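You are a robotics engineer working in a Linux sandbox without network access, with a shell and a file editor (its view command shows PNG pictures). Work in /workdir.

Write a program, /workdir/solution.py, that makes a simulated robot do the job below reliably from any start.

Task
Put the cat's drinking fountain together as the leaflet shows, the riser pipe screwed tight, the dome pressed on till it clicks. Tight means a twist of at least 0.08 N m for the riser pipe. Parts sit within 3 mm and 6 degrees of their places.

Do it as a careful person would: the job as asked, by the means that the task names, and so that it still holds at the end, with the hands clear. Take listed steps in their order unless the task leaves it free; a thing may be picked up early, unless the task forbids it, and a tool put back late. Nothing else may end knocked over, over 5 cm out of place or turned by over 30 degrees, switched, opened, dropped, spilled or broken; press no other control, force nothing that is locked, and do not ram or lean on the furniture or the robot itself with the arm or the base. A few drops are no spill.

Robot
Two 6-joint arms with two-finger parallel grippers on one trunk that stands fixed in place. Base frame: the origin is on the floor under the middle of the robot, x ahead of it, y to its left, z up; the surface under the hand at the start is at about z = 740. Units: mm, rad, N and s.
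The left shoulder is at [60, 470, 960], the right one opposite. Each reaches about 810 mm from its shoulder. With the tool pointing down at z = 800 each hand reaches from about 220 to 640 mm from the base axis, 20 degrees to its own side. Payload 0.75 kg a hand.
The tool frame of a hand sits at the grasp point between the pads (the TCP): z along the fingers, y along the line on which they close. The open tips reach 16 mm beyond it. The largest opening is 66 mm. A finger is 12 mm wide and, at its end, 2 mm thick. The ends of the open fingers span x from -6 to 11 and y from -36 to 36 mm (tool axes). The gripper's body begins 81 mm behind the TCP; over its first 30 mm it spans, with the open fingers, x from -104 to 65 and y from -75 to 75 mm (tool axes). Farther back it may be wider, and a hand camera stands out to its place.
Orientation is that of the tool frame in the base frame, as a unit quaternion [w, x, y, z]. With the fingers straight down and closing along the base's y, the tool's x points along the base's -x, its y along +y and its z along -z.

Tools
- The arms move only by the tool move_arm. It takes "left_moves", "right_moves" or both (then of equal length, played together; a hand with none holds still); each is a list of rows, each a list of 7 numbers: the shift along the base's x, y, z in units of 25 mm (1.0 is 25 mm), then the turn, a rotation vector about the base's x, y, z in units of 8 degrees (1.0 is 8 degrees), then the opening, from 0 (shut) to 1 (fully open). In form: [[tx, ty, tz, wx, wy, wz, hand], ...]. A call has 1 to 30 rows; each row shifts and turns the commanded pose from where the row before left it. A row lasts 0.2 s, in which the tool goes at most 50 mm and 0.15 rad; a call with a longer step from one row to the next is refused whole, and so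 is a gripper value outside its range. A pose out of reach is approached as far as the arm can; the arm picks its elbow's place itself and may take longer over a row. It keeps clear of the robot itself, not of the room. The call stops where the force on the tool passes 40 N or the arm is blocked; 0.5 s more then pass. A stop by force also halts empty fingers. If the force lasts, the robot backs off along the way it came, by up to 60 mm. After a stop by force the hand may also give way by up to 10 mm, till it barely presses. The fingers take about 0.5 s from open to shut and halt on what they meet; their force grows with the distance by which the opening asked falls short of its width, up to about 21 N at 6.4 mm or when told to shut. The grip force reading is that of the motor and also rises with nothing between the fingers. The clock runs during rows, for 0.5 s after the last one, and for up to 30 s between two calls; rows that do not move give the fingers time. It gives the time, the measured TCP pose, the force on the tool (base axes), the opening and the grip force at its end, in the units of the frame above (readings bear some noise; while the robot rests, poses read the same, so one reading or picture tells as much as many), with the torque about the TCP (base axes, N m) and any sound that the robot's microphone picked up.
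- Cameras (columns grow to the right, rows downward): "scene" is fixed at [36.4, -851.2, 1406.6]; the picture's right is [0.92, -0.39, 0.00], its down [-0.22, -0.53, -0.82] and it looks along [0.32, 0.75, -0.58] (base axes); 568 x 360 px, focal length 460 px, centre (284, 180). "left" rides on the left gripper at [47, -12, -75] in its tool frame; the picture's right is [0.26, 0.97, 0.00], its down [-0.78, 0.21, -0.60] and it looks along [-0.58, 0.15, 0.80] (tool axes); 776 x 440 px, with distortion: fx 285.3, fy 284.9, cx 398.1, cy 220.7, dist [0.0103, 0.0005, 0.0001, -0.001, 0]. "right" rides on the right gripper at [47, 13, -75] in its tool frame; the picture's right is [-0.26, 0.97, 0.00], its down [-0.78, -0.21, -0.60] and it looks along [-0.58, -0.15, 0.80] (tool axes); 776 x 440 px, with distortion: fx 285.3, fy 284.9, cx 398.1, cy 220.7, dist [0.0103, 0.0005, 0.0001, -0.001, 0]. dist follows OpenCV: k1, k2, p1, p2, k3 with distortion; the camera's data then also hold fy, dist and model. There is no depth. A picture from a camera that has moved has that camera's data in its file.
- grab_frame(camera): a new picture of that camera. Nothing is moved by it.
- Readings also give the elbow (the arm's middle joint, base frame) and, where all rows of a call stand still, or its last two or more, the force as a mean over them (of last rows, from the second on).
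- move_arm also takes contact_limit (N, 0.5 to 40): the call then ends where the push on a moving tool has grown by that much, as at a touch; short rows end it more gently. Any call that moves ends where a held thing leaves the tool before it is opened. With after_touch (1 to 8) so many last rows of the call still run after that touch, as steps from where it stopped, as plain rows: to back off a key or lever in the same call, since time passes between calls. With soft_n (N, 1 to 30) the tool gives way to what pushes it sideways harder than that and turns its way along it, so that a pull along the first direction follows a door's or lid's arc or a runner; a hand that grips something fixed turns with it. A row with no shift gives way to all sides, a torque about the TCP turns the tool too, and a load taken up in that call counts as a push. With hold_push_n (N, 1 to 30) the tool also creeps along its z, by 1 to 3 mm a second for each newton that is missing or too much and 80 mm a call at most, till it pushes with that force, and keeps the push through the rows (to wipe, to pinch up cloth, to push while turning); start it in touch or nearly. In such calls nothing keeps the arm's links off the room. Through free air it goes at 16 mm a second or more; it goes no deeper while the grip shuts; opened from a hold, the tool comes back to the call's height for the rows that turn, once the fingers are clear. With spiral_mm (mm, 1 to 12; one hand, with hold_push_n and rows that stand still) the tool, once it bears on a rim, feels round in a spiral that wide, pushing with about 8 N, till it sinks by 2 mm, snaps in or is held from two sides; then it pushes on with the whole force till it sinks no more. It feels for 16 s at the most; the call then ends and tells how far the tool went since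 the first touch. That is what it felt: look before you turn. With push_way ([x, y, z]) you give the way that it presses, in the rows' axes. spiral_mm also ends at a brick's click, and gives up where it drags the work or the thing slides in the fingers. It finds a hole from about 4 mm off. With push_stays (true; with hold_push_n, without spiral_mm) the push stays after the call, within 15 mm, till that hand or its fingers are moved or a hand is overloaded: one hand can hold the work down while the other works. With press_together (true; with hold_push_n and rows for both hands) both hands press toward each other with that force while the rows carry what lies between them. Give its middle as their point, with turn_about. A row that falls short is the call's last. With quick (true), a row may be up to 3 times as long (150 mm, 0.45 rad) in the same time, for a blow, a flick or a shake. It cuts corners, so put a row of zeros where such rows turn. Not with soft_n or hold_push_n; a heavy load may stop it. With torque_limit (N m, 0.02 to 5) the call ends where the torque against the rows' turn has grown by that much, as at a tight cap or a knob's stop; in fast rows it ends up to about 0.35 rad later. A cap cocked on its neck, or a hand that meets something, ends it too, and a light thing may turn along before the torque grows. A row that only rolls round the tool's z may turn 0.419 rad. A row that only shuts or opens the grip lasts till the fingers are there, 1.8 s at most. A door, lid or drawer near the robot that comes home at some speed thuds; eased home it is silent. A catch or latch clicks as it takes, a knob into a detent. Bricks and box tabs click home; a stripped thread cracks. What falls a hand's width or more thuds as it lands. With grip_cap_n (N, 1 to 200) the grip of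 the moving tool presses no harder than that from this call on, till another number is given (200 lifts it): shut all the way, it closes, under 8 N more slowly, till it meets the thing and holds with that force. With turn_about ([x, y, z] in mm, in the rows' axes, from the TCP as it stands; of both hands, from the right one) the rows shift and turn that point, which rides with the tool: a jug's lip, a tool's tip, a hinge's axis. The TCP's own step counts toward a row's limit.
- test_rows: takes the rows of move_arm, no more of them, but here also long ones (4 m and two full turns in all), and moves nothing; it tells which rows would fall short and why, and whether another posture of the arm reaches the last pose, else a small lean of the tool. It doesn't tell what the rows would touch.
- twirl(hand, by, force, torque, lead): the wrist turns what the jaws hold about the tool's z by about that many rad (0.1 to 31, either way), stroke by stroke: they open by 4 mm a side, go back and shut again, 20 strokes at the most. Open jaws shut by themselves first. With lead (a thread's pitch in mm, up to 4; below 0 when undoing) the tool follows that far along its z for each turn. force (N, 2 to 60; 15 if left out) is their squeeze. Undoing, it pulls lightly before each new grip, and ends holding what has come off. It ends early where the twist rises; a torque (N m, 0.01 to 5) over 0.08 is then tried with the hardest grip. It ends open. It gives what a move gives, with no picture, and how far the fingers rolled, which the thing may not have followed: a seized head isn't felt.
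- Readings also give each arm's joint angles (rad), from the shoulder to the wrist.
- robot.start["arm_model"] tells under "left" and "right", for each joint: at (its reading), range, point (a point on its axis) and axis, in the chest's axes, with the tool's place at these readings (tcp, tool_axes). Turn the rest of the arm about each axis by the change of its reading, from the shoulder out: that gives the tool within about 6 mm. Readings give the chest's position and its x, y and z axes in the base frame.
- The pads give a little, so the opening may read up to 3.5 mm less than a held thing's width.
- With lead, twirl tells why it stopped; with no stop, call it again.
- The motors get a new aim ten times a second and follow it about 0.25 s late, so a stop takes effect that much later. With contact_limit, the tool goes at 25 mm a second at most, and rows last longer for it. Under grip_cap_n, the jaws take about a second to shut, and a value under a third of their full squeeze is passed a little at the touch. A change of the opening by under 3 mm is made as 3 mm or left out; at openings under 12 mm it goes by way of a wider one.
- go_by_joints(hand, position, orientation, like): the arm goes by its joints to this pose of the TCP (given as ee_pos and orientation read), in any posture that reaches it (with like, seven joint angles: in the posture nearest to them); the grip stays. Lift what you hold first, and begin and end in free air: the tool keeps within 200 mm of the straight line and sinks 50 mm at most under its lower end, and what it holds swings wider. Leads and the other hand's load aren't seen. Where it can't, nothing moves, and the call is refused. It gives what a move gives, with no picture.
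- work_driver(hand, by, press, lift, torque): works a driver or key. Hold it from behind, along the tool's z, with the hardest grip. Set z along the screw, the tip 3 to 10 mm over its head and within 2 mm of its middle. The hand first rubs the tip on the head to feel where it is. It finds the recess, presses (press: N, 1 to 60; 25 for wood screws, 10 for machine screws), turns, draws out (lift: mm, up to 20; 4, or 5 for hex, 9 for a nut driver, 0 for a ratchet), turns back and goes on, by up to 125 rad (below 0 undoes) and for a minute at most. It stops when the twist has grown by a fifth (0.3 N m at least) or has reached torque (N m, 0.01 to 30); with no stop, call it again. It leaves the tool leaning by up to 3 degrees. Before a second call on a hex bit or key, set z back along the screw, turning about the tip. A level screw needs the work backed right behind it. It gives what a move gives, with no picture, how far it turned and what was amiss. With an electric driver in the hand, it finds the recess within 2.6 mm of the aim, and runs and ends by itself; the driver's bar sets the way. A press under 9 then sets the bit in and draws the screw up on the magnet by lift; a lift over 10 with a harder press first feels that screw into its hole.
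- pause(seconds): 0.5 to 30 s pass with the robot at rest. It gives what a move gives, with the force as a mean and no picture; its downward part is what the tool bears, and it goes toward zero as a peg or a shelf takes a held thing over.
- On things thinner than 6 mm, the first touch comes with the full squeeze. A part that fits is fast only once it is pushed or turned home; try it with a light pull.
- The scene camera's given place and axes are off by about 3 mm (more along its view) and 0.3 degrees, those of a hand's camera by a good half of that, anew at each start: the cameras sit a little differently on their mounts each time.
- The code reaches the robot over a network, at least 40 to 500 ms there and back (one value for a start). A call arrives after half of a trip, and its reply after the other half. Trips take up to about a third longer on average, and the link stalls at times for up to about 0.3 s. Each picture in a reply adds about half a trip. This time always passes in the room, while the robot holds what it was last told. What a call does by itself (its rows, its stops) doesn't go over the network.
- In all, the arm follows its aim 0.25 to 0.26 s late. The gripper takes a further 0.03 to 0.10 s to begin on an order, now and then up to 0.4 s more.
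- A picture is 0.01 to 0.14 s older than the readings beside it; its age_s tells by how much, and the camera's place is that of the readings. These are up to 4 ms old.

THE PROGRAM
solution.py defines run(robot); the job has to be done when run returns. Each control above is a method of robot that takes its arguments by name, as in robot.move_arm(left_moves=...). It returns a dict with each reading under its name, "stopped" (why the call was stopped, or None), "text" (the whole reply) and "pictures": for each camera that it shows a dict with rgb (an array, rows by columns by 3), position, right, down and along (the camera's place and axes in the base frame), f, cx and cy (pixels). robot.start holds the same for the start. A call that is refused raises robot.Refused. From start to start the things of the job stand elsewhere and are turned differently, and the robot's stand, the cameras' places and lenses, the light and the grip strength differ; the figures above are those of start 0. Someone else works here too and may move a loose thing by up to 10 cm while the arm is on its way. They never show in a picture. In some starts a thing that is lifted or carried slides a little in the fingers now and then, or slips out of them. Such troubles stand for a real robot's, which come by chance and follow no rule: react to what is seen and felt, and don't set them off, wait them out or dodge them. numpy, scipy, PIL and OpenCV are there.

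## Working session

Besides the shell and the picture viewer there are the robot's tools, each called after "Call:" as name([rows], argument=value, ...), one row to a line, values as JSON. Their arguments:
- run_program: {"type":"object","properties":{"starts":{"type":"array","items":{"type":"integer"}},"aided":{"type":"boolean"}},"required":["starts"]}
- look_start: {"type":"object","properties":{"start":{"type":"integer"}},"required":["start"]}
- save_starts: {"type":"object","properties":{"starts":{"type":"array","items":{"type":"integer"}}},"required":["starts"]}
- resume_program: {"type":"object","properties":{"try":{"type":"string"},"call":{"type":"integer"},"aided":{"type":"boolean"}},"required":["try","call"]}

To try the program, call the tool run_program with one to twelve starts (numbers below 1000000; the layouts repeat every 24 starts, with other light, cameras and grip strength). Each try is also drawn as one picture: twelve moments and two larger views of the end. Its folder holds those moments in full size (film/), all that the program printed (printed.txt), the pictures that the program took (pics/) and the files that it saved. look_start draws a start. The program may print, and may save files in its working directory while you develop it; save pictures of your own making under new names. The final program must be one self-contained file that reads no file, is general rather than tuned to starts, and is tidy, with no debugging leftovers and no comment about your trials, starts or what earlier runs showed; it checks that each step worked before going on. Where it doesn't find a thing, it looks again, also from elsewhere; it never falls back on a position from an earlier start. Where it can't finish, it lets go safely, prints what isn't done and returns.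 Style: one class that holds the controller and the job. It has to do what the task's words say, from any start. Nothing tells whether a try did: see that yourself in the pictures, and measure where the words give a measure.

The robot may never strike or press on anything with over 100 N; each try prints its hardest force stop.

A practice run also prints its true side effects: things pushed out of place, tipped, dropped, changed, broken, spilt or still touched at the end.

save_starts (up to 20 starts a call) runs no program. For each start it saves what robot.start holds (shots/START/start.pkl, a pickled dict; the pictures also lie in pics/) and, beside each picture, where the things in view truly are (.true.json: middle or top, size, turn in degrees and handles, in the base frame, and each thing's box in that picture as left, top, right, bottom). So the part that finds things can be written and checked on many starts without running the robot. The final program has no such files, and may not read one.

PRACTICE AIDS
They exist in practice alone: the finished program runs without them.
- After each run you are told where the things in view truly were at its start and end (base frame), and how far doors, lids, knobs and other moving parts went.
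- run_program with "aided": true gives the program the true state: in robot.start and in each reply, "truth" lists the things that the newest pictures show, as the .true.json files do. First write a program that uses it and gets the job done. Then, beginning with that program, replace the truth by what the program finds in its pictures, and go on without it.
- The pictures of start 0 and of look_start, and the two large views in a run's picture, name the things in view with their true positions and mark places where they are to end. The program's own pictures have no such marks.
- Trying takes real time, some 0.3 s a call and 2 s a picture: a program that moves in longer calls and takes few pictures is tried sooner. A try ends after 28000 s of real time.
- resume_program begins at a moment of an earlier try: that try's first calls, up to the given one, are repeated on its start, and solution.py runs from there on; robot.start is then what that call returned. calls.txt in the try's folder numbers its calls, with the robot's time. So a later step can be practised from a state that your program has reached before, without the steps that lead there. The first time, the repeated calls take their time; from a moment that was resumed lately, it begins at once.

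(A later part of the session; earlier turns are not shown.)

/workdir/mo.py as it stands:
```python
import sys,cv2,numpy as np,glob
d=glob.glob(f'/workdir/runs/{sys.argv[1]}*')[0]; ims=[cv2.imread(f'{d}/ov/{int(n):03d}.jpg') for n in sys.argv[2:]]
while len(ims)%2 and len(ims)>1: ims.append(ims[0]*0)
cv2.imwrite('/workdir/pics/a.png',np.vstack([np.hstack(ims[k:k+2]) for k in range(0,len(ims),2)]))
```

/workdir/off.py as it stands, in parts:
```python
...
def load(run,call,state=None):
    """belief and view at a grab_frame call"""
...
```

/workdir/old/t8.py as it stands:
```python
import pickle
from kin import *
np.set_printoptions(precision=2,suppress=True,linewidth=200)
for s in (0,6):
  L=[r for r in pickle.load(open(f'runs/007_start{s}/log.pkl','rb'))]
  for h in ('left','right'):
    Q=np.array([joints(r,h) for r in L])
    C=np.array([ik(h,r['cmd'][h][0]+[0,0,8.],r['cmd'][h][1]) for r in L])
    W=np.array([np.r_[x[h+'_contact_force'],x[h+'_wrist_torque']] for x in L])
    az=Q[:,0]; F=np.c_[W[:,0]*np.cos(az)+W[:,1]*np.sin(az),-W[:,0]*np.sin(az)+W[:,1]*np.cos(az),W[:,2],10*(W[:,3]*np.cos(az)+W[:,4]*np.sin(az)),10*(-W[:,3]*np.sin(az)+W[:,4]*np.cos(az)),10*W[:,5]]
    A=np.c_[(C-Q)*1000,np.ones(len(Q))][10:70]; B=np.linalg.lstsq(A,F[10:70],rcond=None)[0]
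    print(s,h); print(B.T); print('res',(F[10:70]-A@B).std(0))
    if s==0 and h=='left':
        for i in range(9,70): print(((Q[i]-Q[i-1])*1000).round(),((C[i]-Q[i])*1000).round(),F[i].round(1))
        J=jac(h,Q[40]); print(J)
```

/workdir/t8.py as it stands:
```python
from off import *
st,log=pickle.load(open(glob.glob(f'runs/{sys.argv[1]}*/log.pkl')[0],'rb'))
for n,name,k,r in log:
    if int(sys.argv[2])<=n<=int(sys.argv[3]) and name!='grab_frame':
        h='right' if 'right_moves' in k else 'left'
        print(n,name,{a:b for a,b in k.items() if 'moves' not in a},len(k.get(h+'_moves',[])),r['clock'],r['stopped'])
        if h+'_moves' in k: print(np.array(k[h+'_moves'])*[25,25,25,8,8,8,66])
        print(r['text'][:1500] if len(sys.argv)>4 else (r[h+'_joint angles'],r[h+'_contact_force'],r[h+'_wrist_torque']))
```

```bash
cd /workdir; sed -n '/=== basin at/,/=== pump/p' runs/031_start22/printed.txt | cut -c1-220; sed -n '/=== put foam 2 at/,/=== pipe/p' runs/031_start22/printed.txt | cut -c1-220
```

```text
=== basin at call 18, t 40.5
   [19] right at [454.1 -42.1 849.6] miss [-0.1  0.8  0.5 -0.4 -0.5  0.1] gap 66.0 F [-6.6, -8.2, 1.1] t 48.2 
   [20] right saw basin:231/0.86 saucer:61/1.00 S 3 cam [-0.1 -0.   0.7  0.  -0.1 -0. ]
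   [21] right at [454.7 -41.5 817.4] miss [-0.4 -0.4 -0.5 -0.4 -0.6  0.1] gap 36.0 F [0.5, 1.0, 2.3] t 50.8 
   [22] right saw basin:218/0.78 S 1 cam [ 0.1 -0.1  0.1  0.   0.1 -0. ]
   [23] right at [455.5 -42.5 803.6] miss [ 0.5 -1.5 -0.4 -0.3 -0.2 -0. ] gap 36.0 F [1.1, 1.6, 2.1] t 53.3 
   [24] right at [455.9 -40.4 802.9] miss [ 0.9  0.7 -1.1 -0.1  0.1 -0.1] gap 36.0 F [4.0, 4.0, 1.2] t 54.9 
   [25] right grip 0 gap 3.7 33.0
   [26] right at [277.3   7.7 799.6] miss [ 30.8 -12.8  -0.8  -1.   -1.3  -2.7] gap 4.1 F [13.9, 5.6, 0.1] t 61.8 
   [27] right at [252.4  16.7 799.7] miss [ 5.7 -4.  -0.8 -0.8 -0.2 -1. ] gap 3.9 F [7.8, 2.7, -1.3] t 63.8 
   [28] right grip 30 gap 30.3 1.0
   [29] right at [234.6  24.9 841.5] miss [ 1.5 -0.8 -3.5 -0.7 -0.1 -0.2] gap 29.9 F [0.0, 0.1, -3.5] t 67.1 
   [31] right at [340.8 -26.  900.3] miss [ 1.4  0.3  0.3  0.5  0.7 -0.3] gap 66.0 F [-5.6, -9.4, -1.6] t 75.1 
   [32] right saw basin:331/0.87 deck:286/0.85 filter 1:80/0.91 filter 2:93/0.94 S 99 cam [-0.3 -2.6  0.8 -0.5 -0.2  0.3]
   [33] right at [ 290.  -397.6  993. ] miss [ 0.4  0.7  3.3  0.9 -0.6  0.2] gap 66.0 F [3.6, 1.8, 0.9] t 81.1 
   [35] left at [306.1  61.4 848.8] miss [ 0.5 -0.6 -0.2  0.3  0.3  0.3] gap 65.6 F [1.4, -0.7, 3.6] t 89.2 
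   [36] left saw basin:274/0.83 foam 1:23/0.96 S 21 cam [ 0.2 -3.  -1.3  0.   0.1  0. ]
   [37] left at [307.   64.4 816.3] miss [-0.1 -0.3 -1.7  0.3  0.1 -0.2] gap 35.5 F [1.5, -2.3, 1.7] t 91.8 
   [38] left saw basin:273/0.70 foam 1:19/1.00 S 2 cam [ 0.1  0.4 -0.2 -0.1  0.   0. ]
   [39] left at [307.9  64.4 804.9] miss [ 0.7 -0.4  0.8 -0.2 -0.2 -0.2] gap 35.5 F [0.5, -2.1, 1.6] t 94.1 
   [40] left grip 0 gap 3.7 33.2
   [41] left at [293.3  82.1 804.5] miss [2.1 3.9 0.1 0.4 0.1 0.8] gap 4.1 F [8.8, -12.3, 0.9] t 96.8 
   [42] left grip 30 gap 29.8 0.0
   [43] left at [284.5  89.2 844.1] miss [ 0.7 -0.1 -0.9  0.1  0.1  0. ] gap 29.8 F [0.2, 0.6, -3.9] t 100.2 
   [44] left at [324.5  15.4 902.5] miss [ 2.6 -0.5  2.2 -0.8 -0.5  0.1] gap 65.8 F [-6.6, 10.3, -1.0] t 106.8 
   [45] left saw basin:333/0.90 saucer:52/0.98 S 3 cam [ 0.3  0.1 -0.7  0.1 -0.   0.1]
      truth basin [328.0, 10.0, 771.0] [740.0, 802.0] -5.0 0 err [-1.  -1.3  0. ] -0.8
      truth pump [475.0, 111.0, 764.0] [744.0, 785.0] -88.0 0 err [  9.6 -22.9  -0.7] 4.8
=== pump at call 45, t 106.8
=== put foam 2 at call 107, t 231.5
   [109] left at [289.    8.4 807.7] miss [ 0.5 -1.2 -0.7 -0.1  0.3 -0.3] gap 28.7 F [-0.3, 0.2, 0.5] t 244.0 
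   [110] left saw foam 2:32/0.84 S 28 cam [-0.1 -0.   0.1 -0.   0.   0. ]
    tuck foam 2 10 0
   [111] left at [284.8  12.7 799.1] miss [ 2.5  0.6  1.4 -0.1  0.2 -0.1] gap 28.7 F [4.5, -7.5, -3.1] t 247.2 
   [112] left saw basin:105/0.61 foam 2:32/0.84 pump:94/0.74 S 17 cam [-0.7 -0.4  0.   0.1 -0.   0. ]
   [113] left at [283.6  11.7 792.3] miss [ 1.  -0.3  4.  -0.1 -0.2 -0.5] gap 28.7 F [-0.8, 2.8, 6.5] t 250.0 
   [114] left at [281.   16.6 789.5] miss [ 1.   1.6  1.3  0.  -0.3 -0.7] gap 28.9 F [3.6, -5.8, -1.0] t 252.2 
   [115] left at [288.2  13.5 785.2] miss [ 1.4  4.8  0.   0.8 -0.1  0.1] gap 28.7 F [-3.3, 8.0, 2.3] t 255.2 
   [116] left at [288.1  10.4 785. ] miss [ 1.6  1.7  3.6  0.1 -0.1  0.1] gap 29.1 F [-4.0, 9.6, 5.7] t 257.2 
   [117] left saw basin:56/0.86 foam 2:25/0.96 S 2 cam [ 0.  -0.  -0.6  0.  -0.  -0. ]
      foam 2 off seat [ 2.1  1.8  5.7  0.4 -0.   0.4]
   [118] left at [289.2   9.8 784. ] miss [ 2.8  1.   7.7  0.1 -0.2  0. ] gap 29.4 F [0.9, 3.0, 10.5] t 259.8 
   [119] left grip 39.5 gap 39.8 0.0
   [120] left at [290.1  10.6 827.2] miss [ 0.8  0.6 -1.3  0.1 -0.2 -0.2] gap 39.8 F [-0.2, 0.4, -3.9] t 264.0 
   [121] left at [290.3  11.  851.3] miss [ 0.2  0.5 -0.9 -0.2 -0.   0.2] gap 65.6 F [0.3, 0.0, -2.7] t 265.5 
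   [122] left saw basin:114/0.86 foam 2:30/0.97 S 8 cam [ 0.  -0.1  0.2 -0.   0.  -0. ]
      foam 2 off seat [ 1.7 -0.2  4.   0.9 -1.  -0.4]
   plan foam 2 left cost 31 lean 0.0 seat [-34.5   0.    6. ] 3.14 room 5.9 4.7
   [123] left at [289.4  11.  826.1] miss [-0.7 -0.4  0.2  0.1 -0.  -0.7] gap 65.6 F [0.2, -1.4, 2.4] t 269.8 
   [124] left saw basin:108/0.81 foam 2:36/0.97 S 3 cam [-0.1  0.1  0.1  0.   0.  -0. ]
   [125] left at [289.9  11.9 792.9] miss [ 0.6  0.8 -1.  -0.  -0.1  0.2] gap 42.7 F [1.5, -2.4, 2.0] t 272.4 
   [126] left saw foam 2:45/0.93 S 3 cam [-0.   0.1  0.2 -0.   0.   0. ]
   [127] left at [290.5   9.5 780.5] miss [ 1.5 -1.3  1.3 -0.3 -0.1  0.1] gap 42.7 F [-3.9, 8.4, 2.0] t 274.9 
   [128] left at [289.5  11.1 779.1] miss [ 0.5  0.2 -0.   0.1  0.1  0.2] gap 42.7 F [3.9, -5.5, -1.5] t 276.5 
   [129] left grip 0 gap 29.8 8.1
   [130] left at [289.2  12.5 802.8] miss [ 0.7 -0.7  1.1 -0.1 -0.1  0.1] gap 28.6 F [1.1, -1.7, -4.2] t 280.5 
   [131] left at [289.3  13.4 831.8] miss [ 0.   0.9 -1.   0.3  0.1  0.2] gap 28.6 F [0.5, 1.0, -4.2] t 282.4 
   [132] left saw basin:104/0.83 foam 2:49/0.88 S 4 cam [ 0.  -0.1 -0.1  0.   0.  -0. ]
      truth pump [328.0, 10.0, 766.0] [746.0, 787.0] -5.0 0 err [-1.3 -3.9  1. ] 0.1
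      truth foam 1 [363.0, 7.0, 761.0] [746.0, 776.0] -5.0 0 err [-0.8 -1.2  1.5] -0.4
      truth foam 2 [294.0, 14.0, 816.0] [801.0, 832.0] -5.0 0 err [0.4 1.3 2.3] -1.0
=== put foam 2 at call 132, t 282.4
   [133] left at [286.8   8.3 805.9] miss [-1.5 -1.7  0.7  0.  -0.1 -0.3] gap 28.6 F [0.5, -2.1, 2.7] t 286.9 
   [134] left saw basin:88/0.74 foam 2:49/0.88 S 2 cam [ 0.   0.  -0.1  0.   0.  -0. ]
    tuck foam 2 10 0
   [135] left at [284.2  12.7 794.2] miss [-0.9  0.7  0.1 -0.1  0.3  0.1] gap 28.6 F [4.9, -7.4, -3.6] t 289.9 
   [136] left saw basin:125/0.72 foam 2:50/0.86 S 1 cam [-0.  -0.3 -0.1  0.  -0.  -0. ]
   [137] left at [284.5  12.  785.4] miss [-0.6 -0.3  1.  -0.1  0.1 -0.2] gap 28.6 F [-0.4, 0.9, 5.6] t 292.7 
   [138] left at [283.2  17.  784.2] miss [ 0.6  1.7 -0.2  0.  -0.3 -0.3] gap 28.7 F [6.1, -9.5, -2.7] t 294.5 
   [139] left at [288.7  14.7 779.5] miss [ 0.3  4.9 -1.5  0.7  0.1  0.3] gap 28.6 F [-3.6, 7.6, 2.0] t 297.5 
   [140] left at [288.3   8.8 777.5] miss [ 0.  -0.9  0.2 -0.1 -0.2 -0.3] gap 28.6 F [-0.9, 4.3, 2.5] t 299.3 
   [141] left saw basin:49/0.92 foam 2:21/1.00 pump:124/0.73 S 11 cam [-0.3  0.1 -0.8 -0.  -0.1  0. ]
      foam 2 off seat [ 0.  -1.2  1.8 -0.1 -0.2  0.4]
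   [142] left at [288.3   8.9 775.8] miss [-0.2 -1.   3.4 -0.3 -0.3  0.4] gap 29.1 F [0.5, -2.2, 10.7] t 301.6 
   [143] left grip 39.5 gap 39.8 0.1
   [144] left at [288.3   9.7 819.9] miss [ 0.3  0.8 -1.1  0.1  0.   0.1] gap 39.8 F [0.3, 0.0, -4.1] t 305.4 
   [145] left at [288.8  10.6 844. ] miss [ 0.5  0.9 -1.   0.1 -0.2 -0. ] gap 65.6 F [-0.3, -0.2, -3.5] t 307.0 
   [146] left saw basin:113/0.73 foam 2:32/0.97 S 1 cam [-0.  -0.   0.2 -0.   0.  -0. ]
      foam 2 off seat [-0.1 -1.   0.4 -0.5 -0.3 -0.1]
      truth foam 1 [363.0, 7.0, 761.0] [746.0, 776.0] -5.0 0 err [-0.2 -1.4  1.5] -0.5
      truth foam 2 [294.0, 12.0, 761.0] [746.0, 776.0] -5.0 0 err [-0.8 -1.7  0.4] -0.4
      truth pipe [427.0, -408.0, 791.0] [744.0, 839.0] -92.0 0 err [-5.1 -4.   0. ] -88.3
=== pipe at call 146, t 307.0
```

```bash
cd /workdir; OMP_NUM_THREADS=1 python t8.py 031_start1 296 307 v | cut -c1-300 | grep -vE '^ \[|right_|chest|elbow|allow' | head -90; sed -n '290,312p' runs/031_start1/calls.txt; python mo.py 031_start1 295 304 312 320
```

```text
296 move_arm {} 6 561.9 None
[[ 1.7 -3.   1.2 -0.1 -0.2 -0.5 61. ]
clock: 561.9
left_ee_pos: [483.3, 354.1, 769.1]
left_orientation: [0.128, -0.009, 0.992, -0.017]
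left_contact_force: [-3.9, 0.7, 5.0]
left_wrist_torque: [0.22, 0.15, -0.01]
left_finger_gap: 61.0
left_grip_force: 0.5
left_joint angles: [0.286, 0.506, 0.0, 1.946, -0.099, 0.438, 0.389]
297 move_arm {'grip_cap_n': 12} 1 563.8 None
[[0. 0. 0. 0. 0. 0. 0.]]
clock: 563.8
left_ee_pos: [483.9, 356.8, 767.5]
left_orientation: [0.128, -0.014, 0.992, -0.014]
left_contact_force: [-2.9, 1.0, 1.8]
left_mean force: [-3.46, 1.3, 4.25]
left_wrist_torque: [-0.06, 0.0, -0.01]
left_finger_gap: 44.5
left_grip_force: 9.3
left_joint angles: [0.283, 0.51, 0.0, 1.944, -0.112, 0.436, 0.407]
298 move_arm {} 7 566.5 stopped in row 7 (left hand): the held thing left the tool; the commanded pose is now the measured one
[[ 6.1 -0.3 12.1 -0.3 -1.4  0.3  0. ]
clock: 566.5
left_ee_pos: [484.2, 355.4, 793.5]
left_orientation: [0.127, -0.015, 0.992, -0.017]
left_contact_force: [-1.5, -0.1, 0.5]
left_wrist_torque: [0.01, -0.09, 0.0]
left_finger_gap: 14.0
left_grip_force: 0.0
left_joint angles: [0.283, 0.447, 0.0, 1.937, -0.086, 0.504, 0.382]
stopped in row 7 (left hand): the held thing left the tool; the commanded pose is now the measured one
299 move_arm {} 16 570.5 None
[[  3.5  -4.7   9.   -0.4  -1.1  -0.6  66. ]
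clock: 570.5
left_ee_pos: [298.5, 266.0, 1002.7]
left_orientation: [-0.132, 0.11, 0.985, -0.004]
left_contact_force: [1.2, 0.1, -2.6]
left_wrist_torque: [0.0, -0.12, -0.06]
left_finger_gap: 66.0
left_grip_force: 0.0
left_joint angles: [0.621, 0.017, 0.0, 1.768, 0.136, 1.587, 0.384]
301 move_arm {} 16 575.1 None
[[  2.4   4.8 -12.3   1.3   1.3  -0.   66. ]
clock: 575.1
left_ee_pos: [484.7, 358.9, 811.8]
left_orientation: [0.126, -0.011, 0.992, -0.016]
left_contact_force: [0.4, 0.2, 3.6]
left_wrist_torque: [-0.01, 0.09, -0.01]
left_finger_gap: 66.0
left_grip_force: 0.0
left_joint angles: [0.274, 0.405, 0.0, 1.929, -0.077, 0.56, 0.356]
303 move_arm {} 5 577.4 None
[[ -1.   -2.6  -1.    0.1   0.1  -0.5  61. ]
clock: 577.4
left_ee_pos: [484.8, 358.5, 781.2]
left_orientation: [0.128, -0.015, 0.992, -0.014]
left_contact_force: [0.9, 0.1, 2.4]
left_wrist_torque: [0.04, 0.14, 0.01]
left_finger_gap: 62.0
left_grip_force: 0.0
left_joint angles: [0.278, 0.476, 0.0, 1.943, -0.103, 0.471, 0.394]
305 move_arm {} 6 579.7 None
[[ 5.7  0.8  2.8 -0.2 -0.7  0.4 61. ]
clock: 579.7
left_ee_pos: [485.4, 357.4, 767.5]
left_orientation: [0.125, -0.015, 0.992, -0.015]
left_contact_force: [-4.3, 1.2, 2.8]
left_wrist_torque: [0.0, 0.1, 0.05]
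left_finger_gap: 62.0
left_grip_force: 0.0
left_joint angles: [0.278, 0.515, 0.0, 1.934, -0.099, 0.449, 0.393]
306 move_arm {'grip_cap_n': 12} 1 585.4 None
[[0. 0. 0. 0. 0. 0. 0.]]
clock: 585.4
left_ee_pos: [487.2, 358.0, 767.5]
left_orientation: [0.128, -0.019, 0.991, -0.017]
left_contact_force: [-1.5, -0.2, 1.9]
left_mean force: [-2.07, 0.56, 2.43]
left_wrist_torque: [0.08, 0.11, 0.13]
left_finger_gap: 47.9
left_grip_force: 9.8
left_joint angles: [0.274, 0.517, 0.0, 1.934, -0.094, 0.44, 0.391]
307 move_arm {'grip_cap_n': 200} 1 586.5 None
[[ 0.  0.  0.  0.  0.  0. 61.]]
clock: 586.5
left_ee_pos: [487.7, 359.3, 767.4]
left_orientation: [0.128, -0.019, 0.991, -0.015]
left_contact_force: [-3.3, 1.0, 1.8]
left_mean force: [-2.36, 0.68, 2.01]
290 551.0 s move_arm
291 551.2 s grab_frame
292 557.3 s move_arm
293 557.5 s grab_frame
294 559.6 s move_arm
295 559.8 s grab_frame
296 561.9 s move_arm
297 563.8 s move_arm
298 566.5 s move_arm
299 570.5 s move_arm
300 570.7 s grab_frame
301 575.1 s move_arm
302 575.3 s grab_frame
303 577.4 s move_arm
304 577.6 s grab_frame
305 579.7 s move_arm
306 585.4 s move_arm
307 586.5 s move_arm
308 588.5 s move_arm
309 592.5 s move_arm
310 592.7 s grab_frame
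311 594.8 s move_arm
312 595.0 s grab_frame
```

View /workdir/pics/a.png

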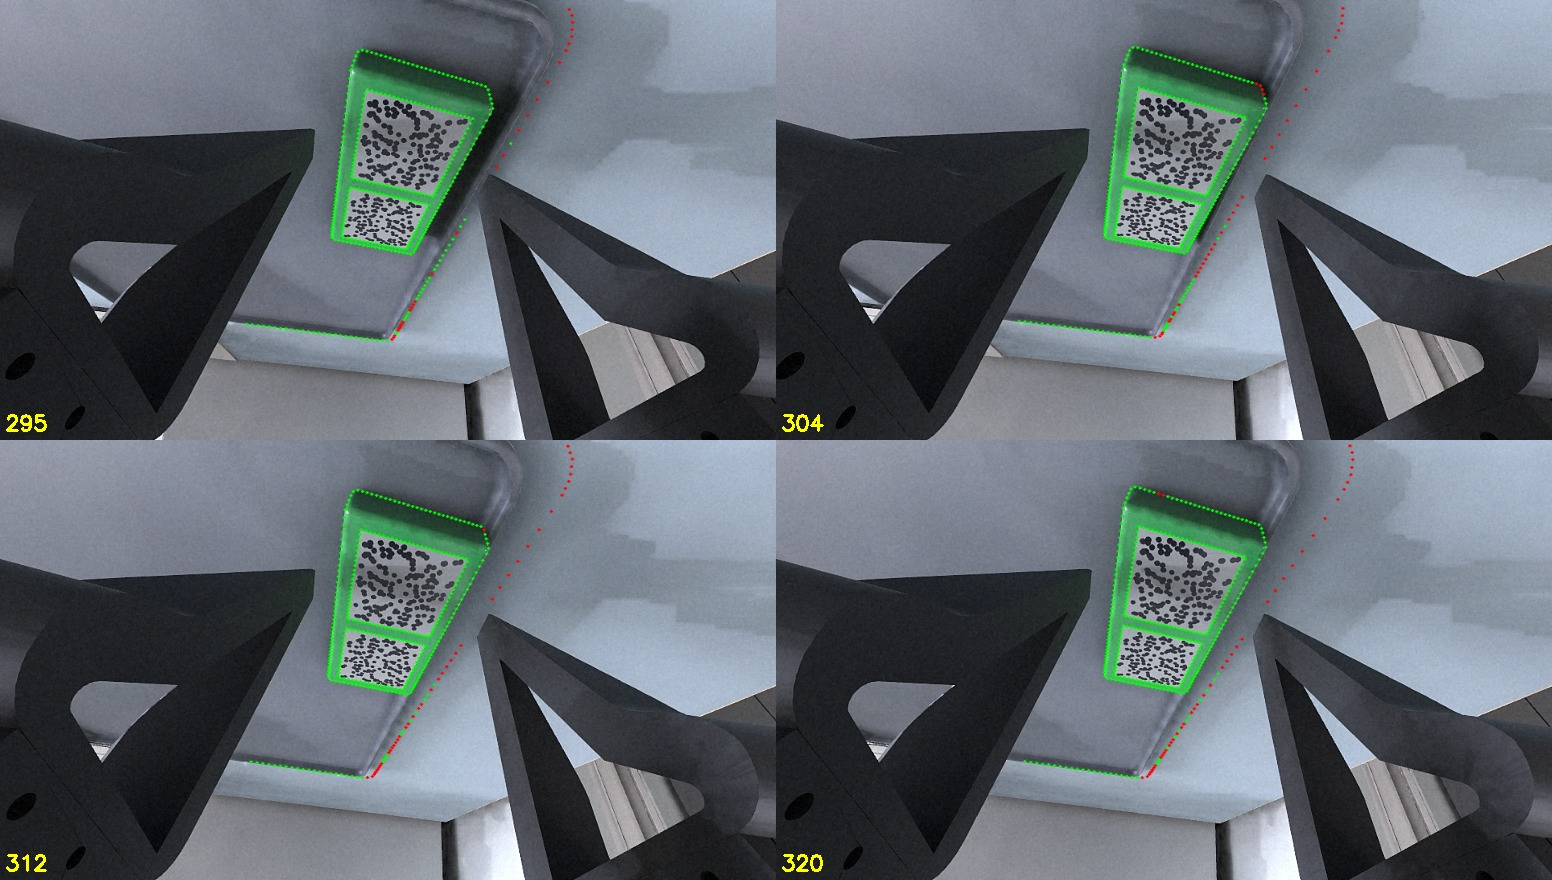

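```bash
cd /workdir; python - <<'E'
import json
for s in (1,3):
  for t in json.load(open(f'shots/{s}/pics/000_scene.true.json'))['things']: print({k:v for k,v in t.items() if k!='box'})
E
sed -n '1,/=== basin at/p' runs/031_start1/printed.txt | cut -c1-200; cat summ.txt | cut -c1-330 | head -30
```

```text
{'name': 'fountain basin', 'centre': [538.0, -28.0, 771.0], 'size': [200.0, 150.0, 62.0], 'yaw': -173.0, 'tilt': 0, 'foot_top_z': [740.0, 802.0]}
{'name': 'water pump', 'centre': [535.0, 174.0, 764.0], 'size': [44.0, 36.0, 41.0], 'yaw': -82.0, 'tilt': 0, 'foot_top_z': [744.0, 785.0]}
{'name': 'foam block', 'centre': [323.0, 194.0, 755.0], 'size': [16.0, 34.0, 30.0], 'yaw': -2.0, 'tilt': 0, 'foot_top_z': [740.0, 770.0]}
{'name': 'foam block', 'centre': [467.0, 157.0, 759.0], 'size': [16.0, 34.0, 30.0], 'yaw': -84.0, 'tilt': 0, 'foot_top_z': [744.0, 774.0]}
{'name': 'filter deck', 'centre': [653.0, 257.0, 752.0], 'size': [189.0, 139.0, 17.0], 'yaw': -90.0, 'tilt': 0, 'foot_top_z': [744.0, 761.0]}
{'name': 'carbon filter', 'centre': [502.0, 350.0, 751.0], 'size': [45.0, 90.0, 15.0], 'yaw': -93.0, 'tilt': 0, 'foot_top_z': [744.0, 759.0]}
{'name': 'carbon filter', 'centre': [502.0, 273.0, 751.0], 'size': [45.0, 90.0, 15.0], 'yaw': -87.0, 'tilt': 0, 'foot_top_z': [744.0, 759.0]}
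{'name': 'drinking dish', 'centre': [660.0, -343.0, 757.0], 'size': [200.0, 150.0, 26.0], 'yaw': -92.0, 'tilt': 0, 'foot_top_z': [744.0, 770.0]}
{'name': 'spacer', 'centre': [353.0, -323.0, 751.0], 'size': [27.0, 26.0, 22.0], 'yaw': 94.0, 'tilt': 0, 'foot_top_z': [740.0, 762.0]}
{'name': 'cascade saucer', 'centre': [511.0, -265.0, 753.0], 'size': [84.0, 84.0, 18.0], 'yaw': -92.0, 'tilt': 0, 'foot_top_z': [744.0, 762.0]}
{'name': 'riser pipe', 'centre': [483.0, -358.0, 791.0], 'size': [16.0, 16.0, 95.0], 'yaw': -92.0, 'tilt': 0, 'foot_top_z': [744.0, 839.0]}
{'name': 'bubbler dome', 'centre': [502.0, -429.0, 755.0], 'size': [40.0, 40.0, 22.0], 'yaw': -92.0, 'tilt': 0, 'foot_top_z': [744.0, 766.0]}
{'name': 'filter tray', 'centre': [585.0, 257.0, 745.0], 'size': [260.0, 300.0, 11.0], 'yaw': -90.0, 'tilt': 0, 'foot_top_z': [740.0, 751.0]}
{'name': 'dish tray', 'centre': [596.0, -340.0, 749.0], 'size': [260.0, 300.0, 19.0], 'yaw': -92.0, 'tilt': 0, 'foot_top_z': [740.0, 759.0]}
{'name': 'fountain basin', 'centre': [580.0, -70.0, 771.0], 'size': [200.0, 150.0, 62.0], 'yaw': -76.0, 'tilt': 0, 'foot_top_z': [740.0, 802.0]}
{'name': 'water pump', 'centre': [494.0, 125.0, 764.0], 'size': [44.0, 36.0, 41.0], 'yaw': -77.0, 'tilt': 0, 'foot_top_z': [744.0, 785.0]}
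{'name': 'foam block', 'centre': [423.0, 152.0, 759.0], 'size': [16.0, 34.0, 30.0], 'yaw': -91.0, 'tilt': 0, 'foot_top_z': [744.0, 774.0]}
{'name': 'foam block', 'centre': [427.0, 102.0, 759.0], 'size': [16.0, 34.0, 30.0], 'yaw': -79.0, 'tilt': 0, 'foot_top_z': [744.0, 774.0]}
{'name': 'filter deck', 'centre': [604.0, 219.0, 752.0], 'size': [189.0, 139.0, 17.0], 'yaw': -85.0, 'tilt': 0, 'foot_top_z': [744.0, 761.0]}
{'name': 'carbon filter', 'centre': [445.0, 297.0, 751.0], 'size': [45.0, 90.0, 15.0], 'yaw': -88.0, 'tilt': 0, 'foot_top_z': [744.0, 759.0]}
{'name': 'carbon filter', 'centre': [452.0, 221.0, 751.0], 'size': [45.0, 90.0, 15.0], 'yaw': -82.0, 'tilt': 0, 'foot_top_z': [744.0, 759.0]}
{'name': 'drinking dish', 'centre': [600.0, -373.0, 757.0], 'size': [200.0, 150.0, 26.0], 'yaw': -90.0, 'tilt': 0, 'foot_top_z': [744.0, 770.0]}
{'name': 'spacer', 'centre': [483.0, -403.0, 755.0], 'size': [27.0, 26.0, 22.0], 'yaw': -90.0, 'tilt': 0, 'foot_top_z': [744.0, 766.0]}
{'name': 'cascade saucer', 'centre': [448.0, -301.0, 753.0], 'size': [84.0, 84.0, 18.0], 'yaw': -90.0, 'tilt': 0, 'foot_top_z': [744.0, 762.0]}
{'name': 'riser pipe', 'centre': [423.0, -395.0, 791.0], 'size': [16.0, 16.0, 95.0], 'yaw': -90.0, 'tilt': 0, 'foot_top_z': [744.0, 839.0]}
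{'name': 'bubbler dome', 'centre': [445.0, -465.0, 755.0], 'size': [40.0, 40.0, 22.0], 'yaw': -90.0, 'tilt': 0, 'foot_top_z': [744.0, 766.0]}
{'name': 'dish tray', 'centre': [535.0, -373.0, 749.0], 'size': [260.0, 300.0, 19.0], 'yaw': -90.0, 'tilt': 0, 'foot_top_z': [740.0, 759.0]}
{'name': 'filter tray', 'centre': [536.0, 212.0, 745.0], 'size': [260.0, 300.0, 11.0], 'yaw': -85.0, 'tilt': 0, 'foot_top_z': [740.0, 751.0]}
   [1] right at [ 289.7 -399.5  990.5] miss [-0.3  0.5  0.5 -0.   0.   0.2] gap 66.0 F [5.1, 2.1, 0.8] t 2.9 
   [2] left at [298.2 269.  999.4] miss [-1.8 -1.  -0.6  0.2  0.  -0.4] gap 66.0 F [5.2, -5.5, 0.8] t 4.9 
   [3] left saw f:93/1.00 f:102/0.96 S 3 cam [ 1.4 -1.4 -0.3 -0.1  0.1  0.1]
   [3] left saw deck:284/0.92 S 2 cam [ 1.5  4.1 -1.6  2.3 -1.4 -0.8]
   [3] left saw tray 1:148/0.82 S 0 cam [-0.   0.1  0.1  0.   0.  -0. ]
   [3] left saw filter 1:89/1.00 S 0 cam [ 0.   0.  -0.1  0.  -0.  -0. ]
   [3] left saw filter 2:86/0.99 S 0 cam [-0.2 -0.1  0.5  0.   0.   0.1]
   [3] left saw foam 1:21/1.00 S 0 cam [-0.  -0.1 -0.  -0.  -0.   0. ]
   [3] left saw pump:39/0.95 S 0 cam [ 0.1 -0.  -0.1 -0.  -0.   0. ]
   [4] left at [370.7 270.  998. ] miss [ 0.7 -0.  -2.   0.2  0.2  0.1] gap 0.0 F [-5.7, 2.7, -2.2] t 11.2 
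   [5] left saw filter 2:40/0.93 S 1 cam [ 1.1  3.3  0.2  0.3 -0.1 -1.2]
   [6] left at [489.9 270.3 990. ] miss [-0.1  0.3  0.  -0.1  0.1 -0.3] gap 0.0 F [-8.0, 2.9, -3.0] t 15.4 
   [7] left saw filter 1:122/1.00 filter 2:116/1.00 foam 1:24/1.00 pump:46/0.89 S 2 cam [ 0.2 -0.5 -0.3 -0.1 -0.   0.1]
   [7] left saw basin:129/0.98 S 0 cam [ 0.1 -0.1 -0.  -0.  -0.   0. ]
   [7] left saw foam 2:20/0.75 S 0 cam [0.  0.1 0.  0.  0.  0. ]
   [8] left at [381.3  90.8 981.8] miss [ 1.4  0.8  1.8 -0.  -0.1  0.6] gap 66.0 F [-5.6, 6.7, -2.9] t 20.9 
   [9] left saw basin:190/0.74 deck:23/0.87 filter 1:91/0.98 filter 2:81/0.94 S 2 cam [ 0.4 -0.8 -0.6 -0.   0.   0. ]
   [10] left at [289.6 400.5 990.3] miss [-0.4  0.4  0.2  0.2  0.  -0. ] gap 66.0 F [3.2, -1.8, 1.2] t 25.8 
   [11] right at [ 300.7 -270.4  998.8] miss [ 0.7 -0.4 -1.2  0.1  0.4 -0.3] gap 66.0 F [-5.0, -4.4, -2.4] t 27.9 
   [12] right saw f:102/0.81 f:93/0.98 S 2 cam [ 1.1 -0.2  0.3  0.1  0.1 -0.1]
   [12] right saw basin:36/0.75 S 0 cam [-0.1 -0.6  0.6  0.1 -0.3  0.8]
   [12] right saw dish:123/0.79 S 3 cam [ 3.4 -1.6 -3.5  0.6  0.7 -0.5]
   [12] right saw tray 2:71/0.87 S 0 cam [-0.  0.  0. -0.  0. -0.]
   [12] right saw saucer:64/1.00 S 0 cam [-0.1  0.2 -0.  -0.1  0.  -0. ]
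   [12] right saw pipe:41/0.88 S 0 cam [-0.   0.   0.1 -0.   0.  -0. ]
   [12] right saw spacer:30/0.83 S 0 cam [-0.  -0.1  0.3  0.   0.  -0. ]
   [13] right at [ 369.7 -268.5  999.7] miss [-0.3  1.5 -0.3  0.1  0.1  0.4] gap 0.0 F [-5.3, -3.1, -1.6] t 31.7 
   [14] right saw basin:20/0.60 spacer:54/0.89 S 3 cam [-3.3  2.1  2.9  0.4  0.3 -0.7]
   [14] right saw dome:31/1.00 S 0 cam [-0.  -0.1  0.1 -0.   0.   0. ]
   [15] right at [ 489.5 -270.1  991. ] miss [-0.5 -0.1  1.   0.1  0.2  0.3] gap 0.0 F [-8.2, -3.9, -2.4] t 34.3 
   [16] right saw basin:111/0.80 dish:92/0.71 saucer:85/1.00 pipe:36/0.86 dome:35/0.97 S 2 cam [-0.8 -0.3  0.6 -0.1  0.1 -0.1]
   [17] right at [380.6 -89.5 981.6] miss [ 0.7  0.5  1.6  0.2 -0.3 -0.3] gap 66.0 F [-6.8, -9.3, -3.0] t 37.7 
   [18] right saw basin:216/0.83 dish:97/0.97 saucer:60/1.00 pipe:41/0.85 dome:20/0.90 S 5 cam [-0.5  0.4  0.7 -0.1 -0.1  0. ]
      truth basin [538.0, -28.0, 771.0] [740.0, 802.0] -173.0 0 err [-0.1  0.6 -0. ] 0.3
=== basin at call 18, t 37.7
--- 0 [344.4, 76.9, 1027.4] [400.6, -254.6, 1011.1] [  36.4 -851.2 1406.6] 460.0 [-0.0, 0.0, 960.2]
    bubbler dome [445.0, -465.0, 755.0] [40.0, 40.0, 22.0] -90.0 0 [744.0, 766.0]
    carbon filter [273.0, 160.0, 747.0] [45.0, 90.0, 15.0] 143.0 0 [740.0, 755.0]
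    carbon filter [452.0, 300.0, 751.0] [45.0, 90.0, 15.0] -93.0 0 [744.0, 759.0]
    cascade saucer [448.0, -301.0, 753.0] [84.0, 84.0, 18.0] -90.0 0 [744.0, 762.0]
    dish tray [535.0, -373.0, 749.0] [260.0, 300.0, 19.0] -90.0 0 [740.0, 759.0]
    drinking dish [600.0, -373.0, 757.0] [200.0, 150.0, 26.0] -90.0 0 [744.0, 770.0]
    filter deck [603.0, 207.0, 752.0] [189.0, 139.0, 17.0] -90.0 0 [744.0, 761.0]
    filter tray [535.0, 207.0, 745.0] [260.0, 300.0, 11.0] -90.0 0 [740.0, 751.0]
    foam block [417.0, 107.0, 759.0] [16.0, 34.0, 30.0] -84.0 0 [744.0, 774.0]
    foam block [426.0, 218.0, 759.0] [16.0, 34.0, 30.0] 63.0 0 [744.0, 774.0]
    fountain basin [585.0, -87.0, 771.0] [200.0, 150.0, 62.0] 80.0 0 [740.0, 802.0]
    riser pipe [423.0, -395.0, 791.0] [16.0, 16.0, 95.0] -90.0 0 [744.0, 839.0]
    spacer [325.0, -378.0, 751.0] [27.0, 26.0, 22.0] 77.0 0 [740.0, 762.0]
    water pump [485.0, 124.0, 764.0] [44.0, 36.0, 41.0] -82.0 0 [744.0, 785.0]
--- 1 [317.7, 157.2, 1056.9] [321.9, -145.7, 1003.8] [ 191.  -763.6 1434.8] 414.1 [-0.1, -0.2, 960.1]
    bubbler dome [502.0, -429.0, 755.0] [40.0, 40.0, 22.0] -92.0 0 [744.0, 766.0]
    carbon filter [502.0, 273.0, 751.0] [45.0, 90.0, 15.0] -87.0 0 [744.0, 759.0]
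    carbon filter [502.0, 350.0, 751.0] [45.0, 90.0, 15.0] -93.0 0 [744.0, 759.0]
    cascade saucer [511.0, -265.0, 753.0] [84.0, 84.0, 18.0] -92.0 0 [744.0, 762.0]
    dish tray [596.0, -340.0, 749.0] [260.0, 300.0, 19.0] -92.0 0 [740.0, 759.0]
    drinking dish [660.0, -343.0, 757.0] [200.0, 150.0, 26.0] -92.0 0 [744.0, 770.0]
    filter deck [653.0, 257.0, 752.0] [189.0, 139.0, 17.0] -90.0 0 [744.0, 761.0]
    filter tray [585.0, 257.0, 745.0] [260.0, 300.0, 11.0] -90.0 0 [740.0, 751.0]
    foam block [323.0, 194.0, 755.0] [16.0, 34.0, 30.0] -2.0 0 [740.0, 770.0]
    foam block [467.0, 157.0, 759.0] [16.0, 34.0, 30.0] -84.0 0 [744.0, 774.0]
    fountain basin [538.0, -28.0, 771.0] [200.0, 150.0, 62.0] -173.0 0 [740.0, 802.0]
    riser pipe [483.0, -358.0, 791.0] [16.0, 16.0, 95.0] -92.0 0 [744.0, 839.0]
    spacer [353.0, -323.0, 751.0] [27.0, 26.0, 22.0] 94.0 0 [740.0, 762.0]
    water pump [535.0, 174.0, 764.0] [44.0, 36.0, 41.0] -82.0 0 [744.0, 785.0]
```

```bash
cd /workdir; python mo.py 031_start1 3 7 5 9
```

```text
(no output)
```

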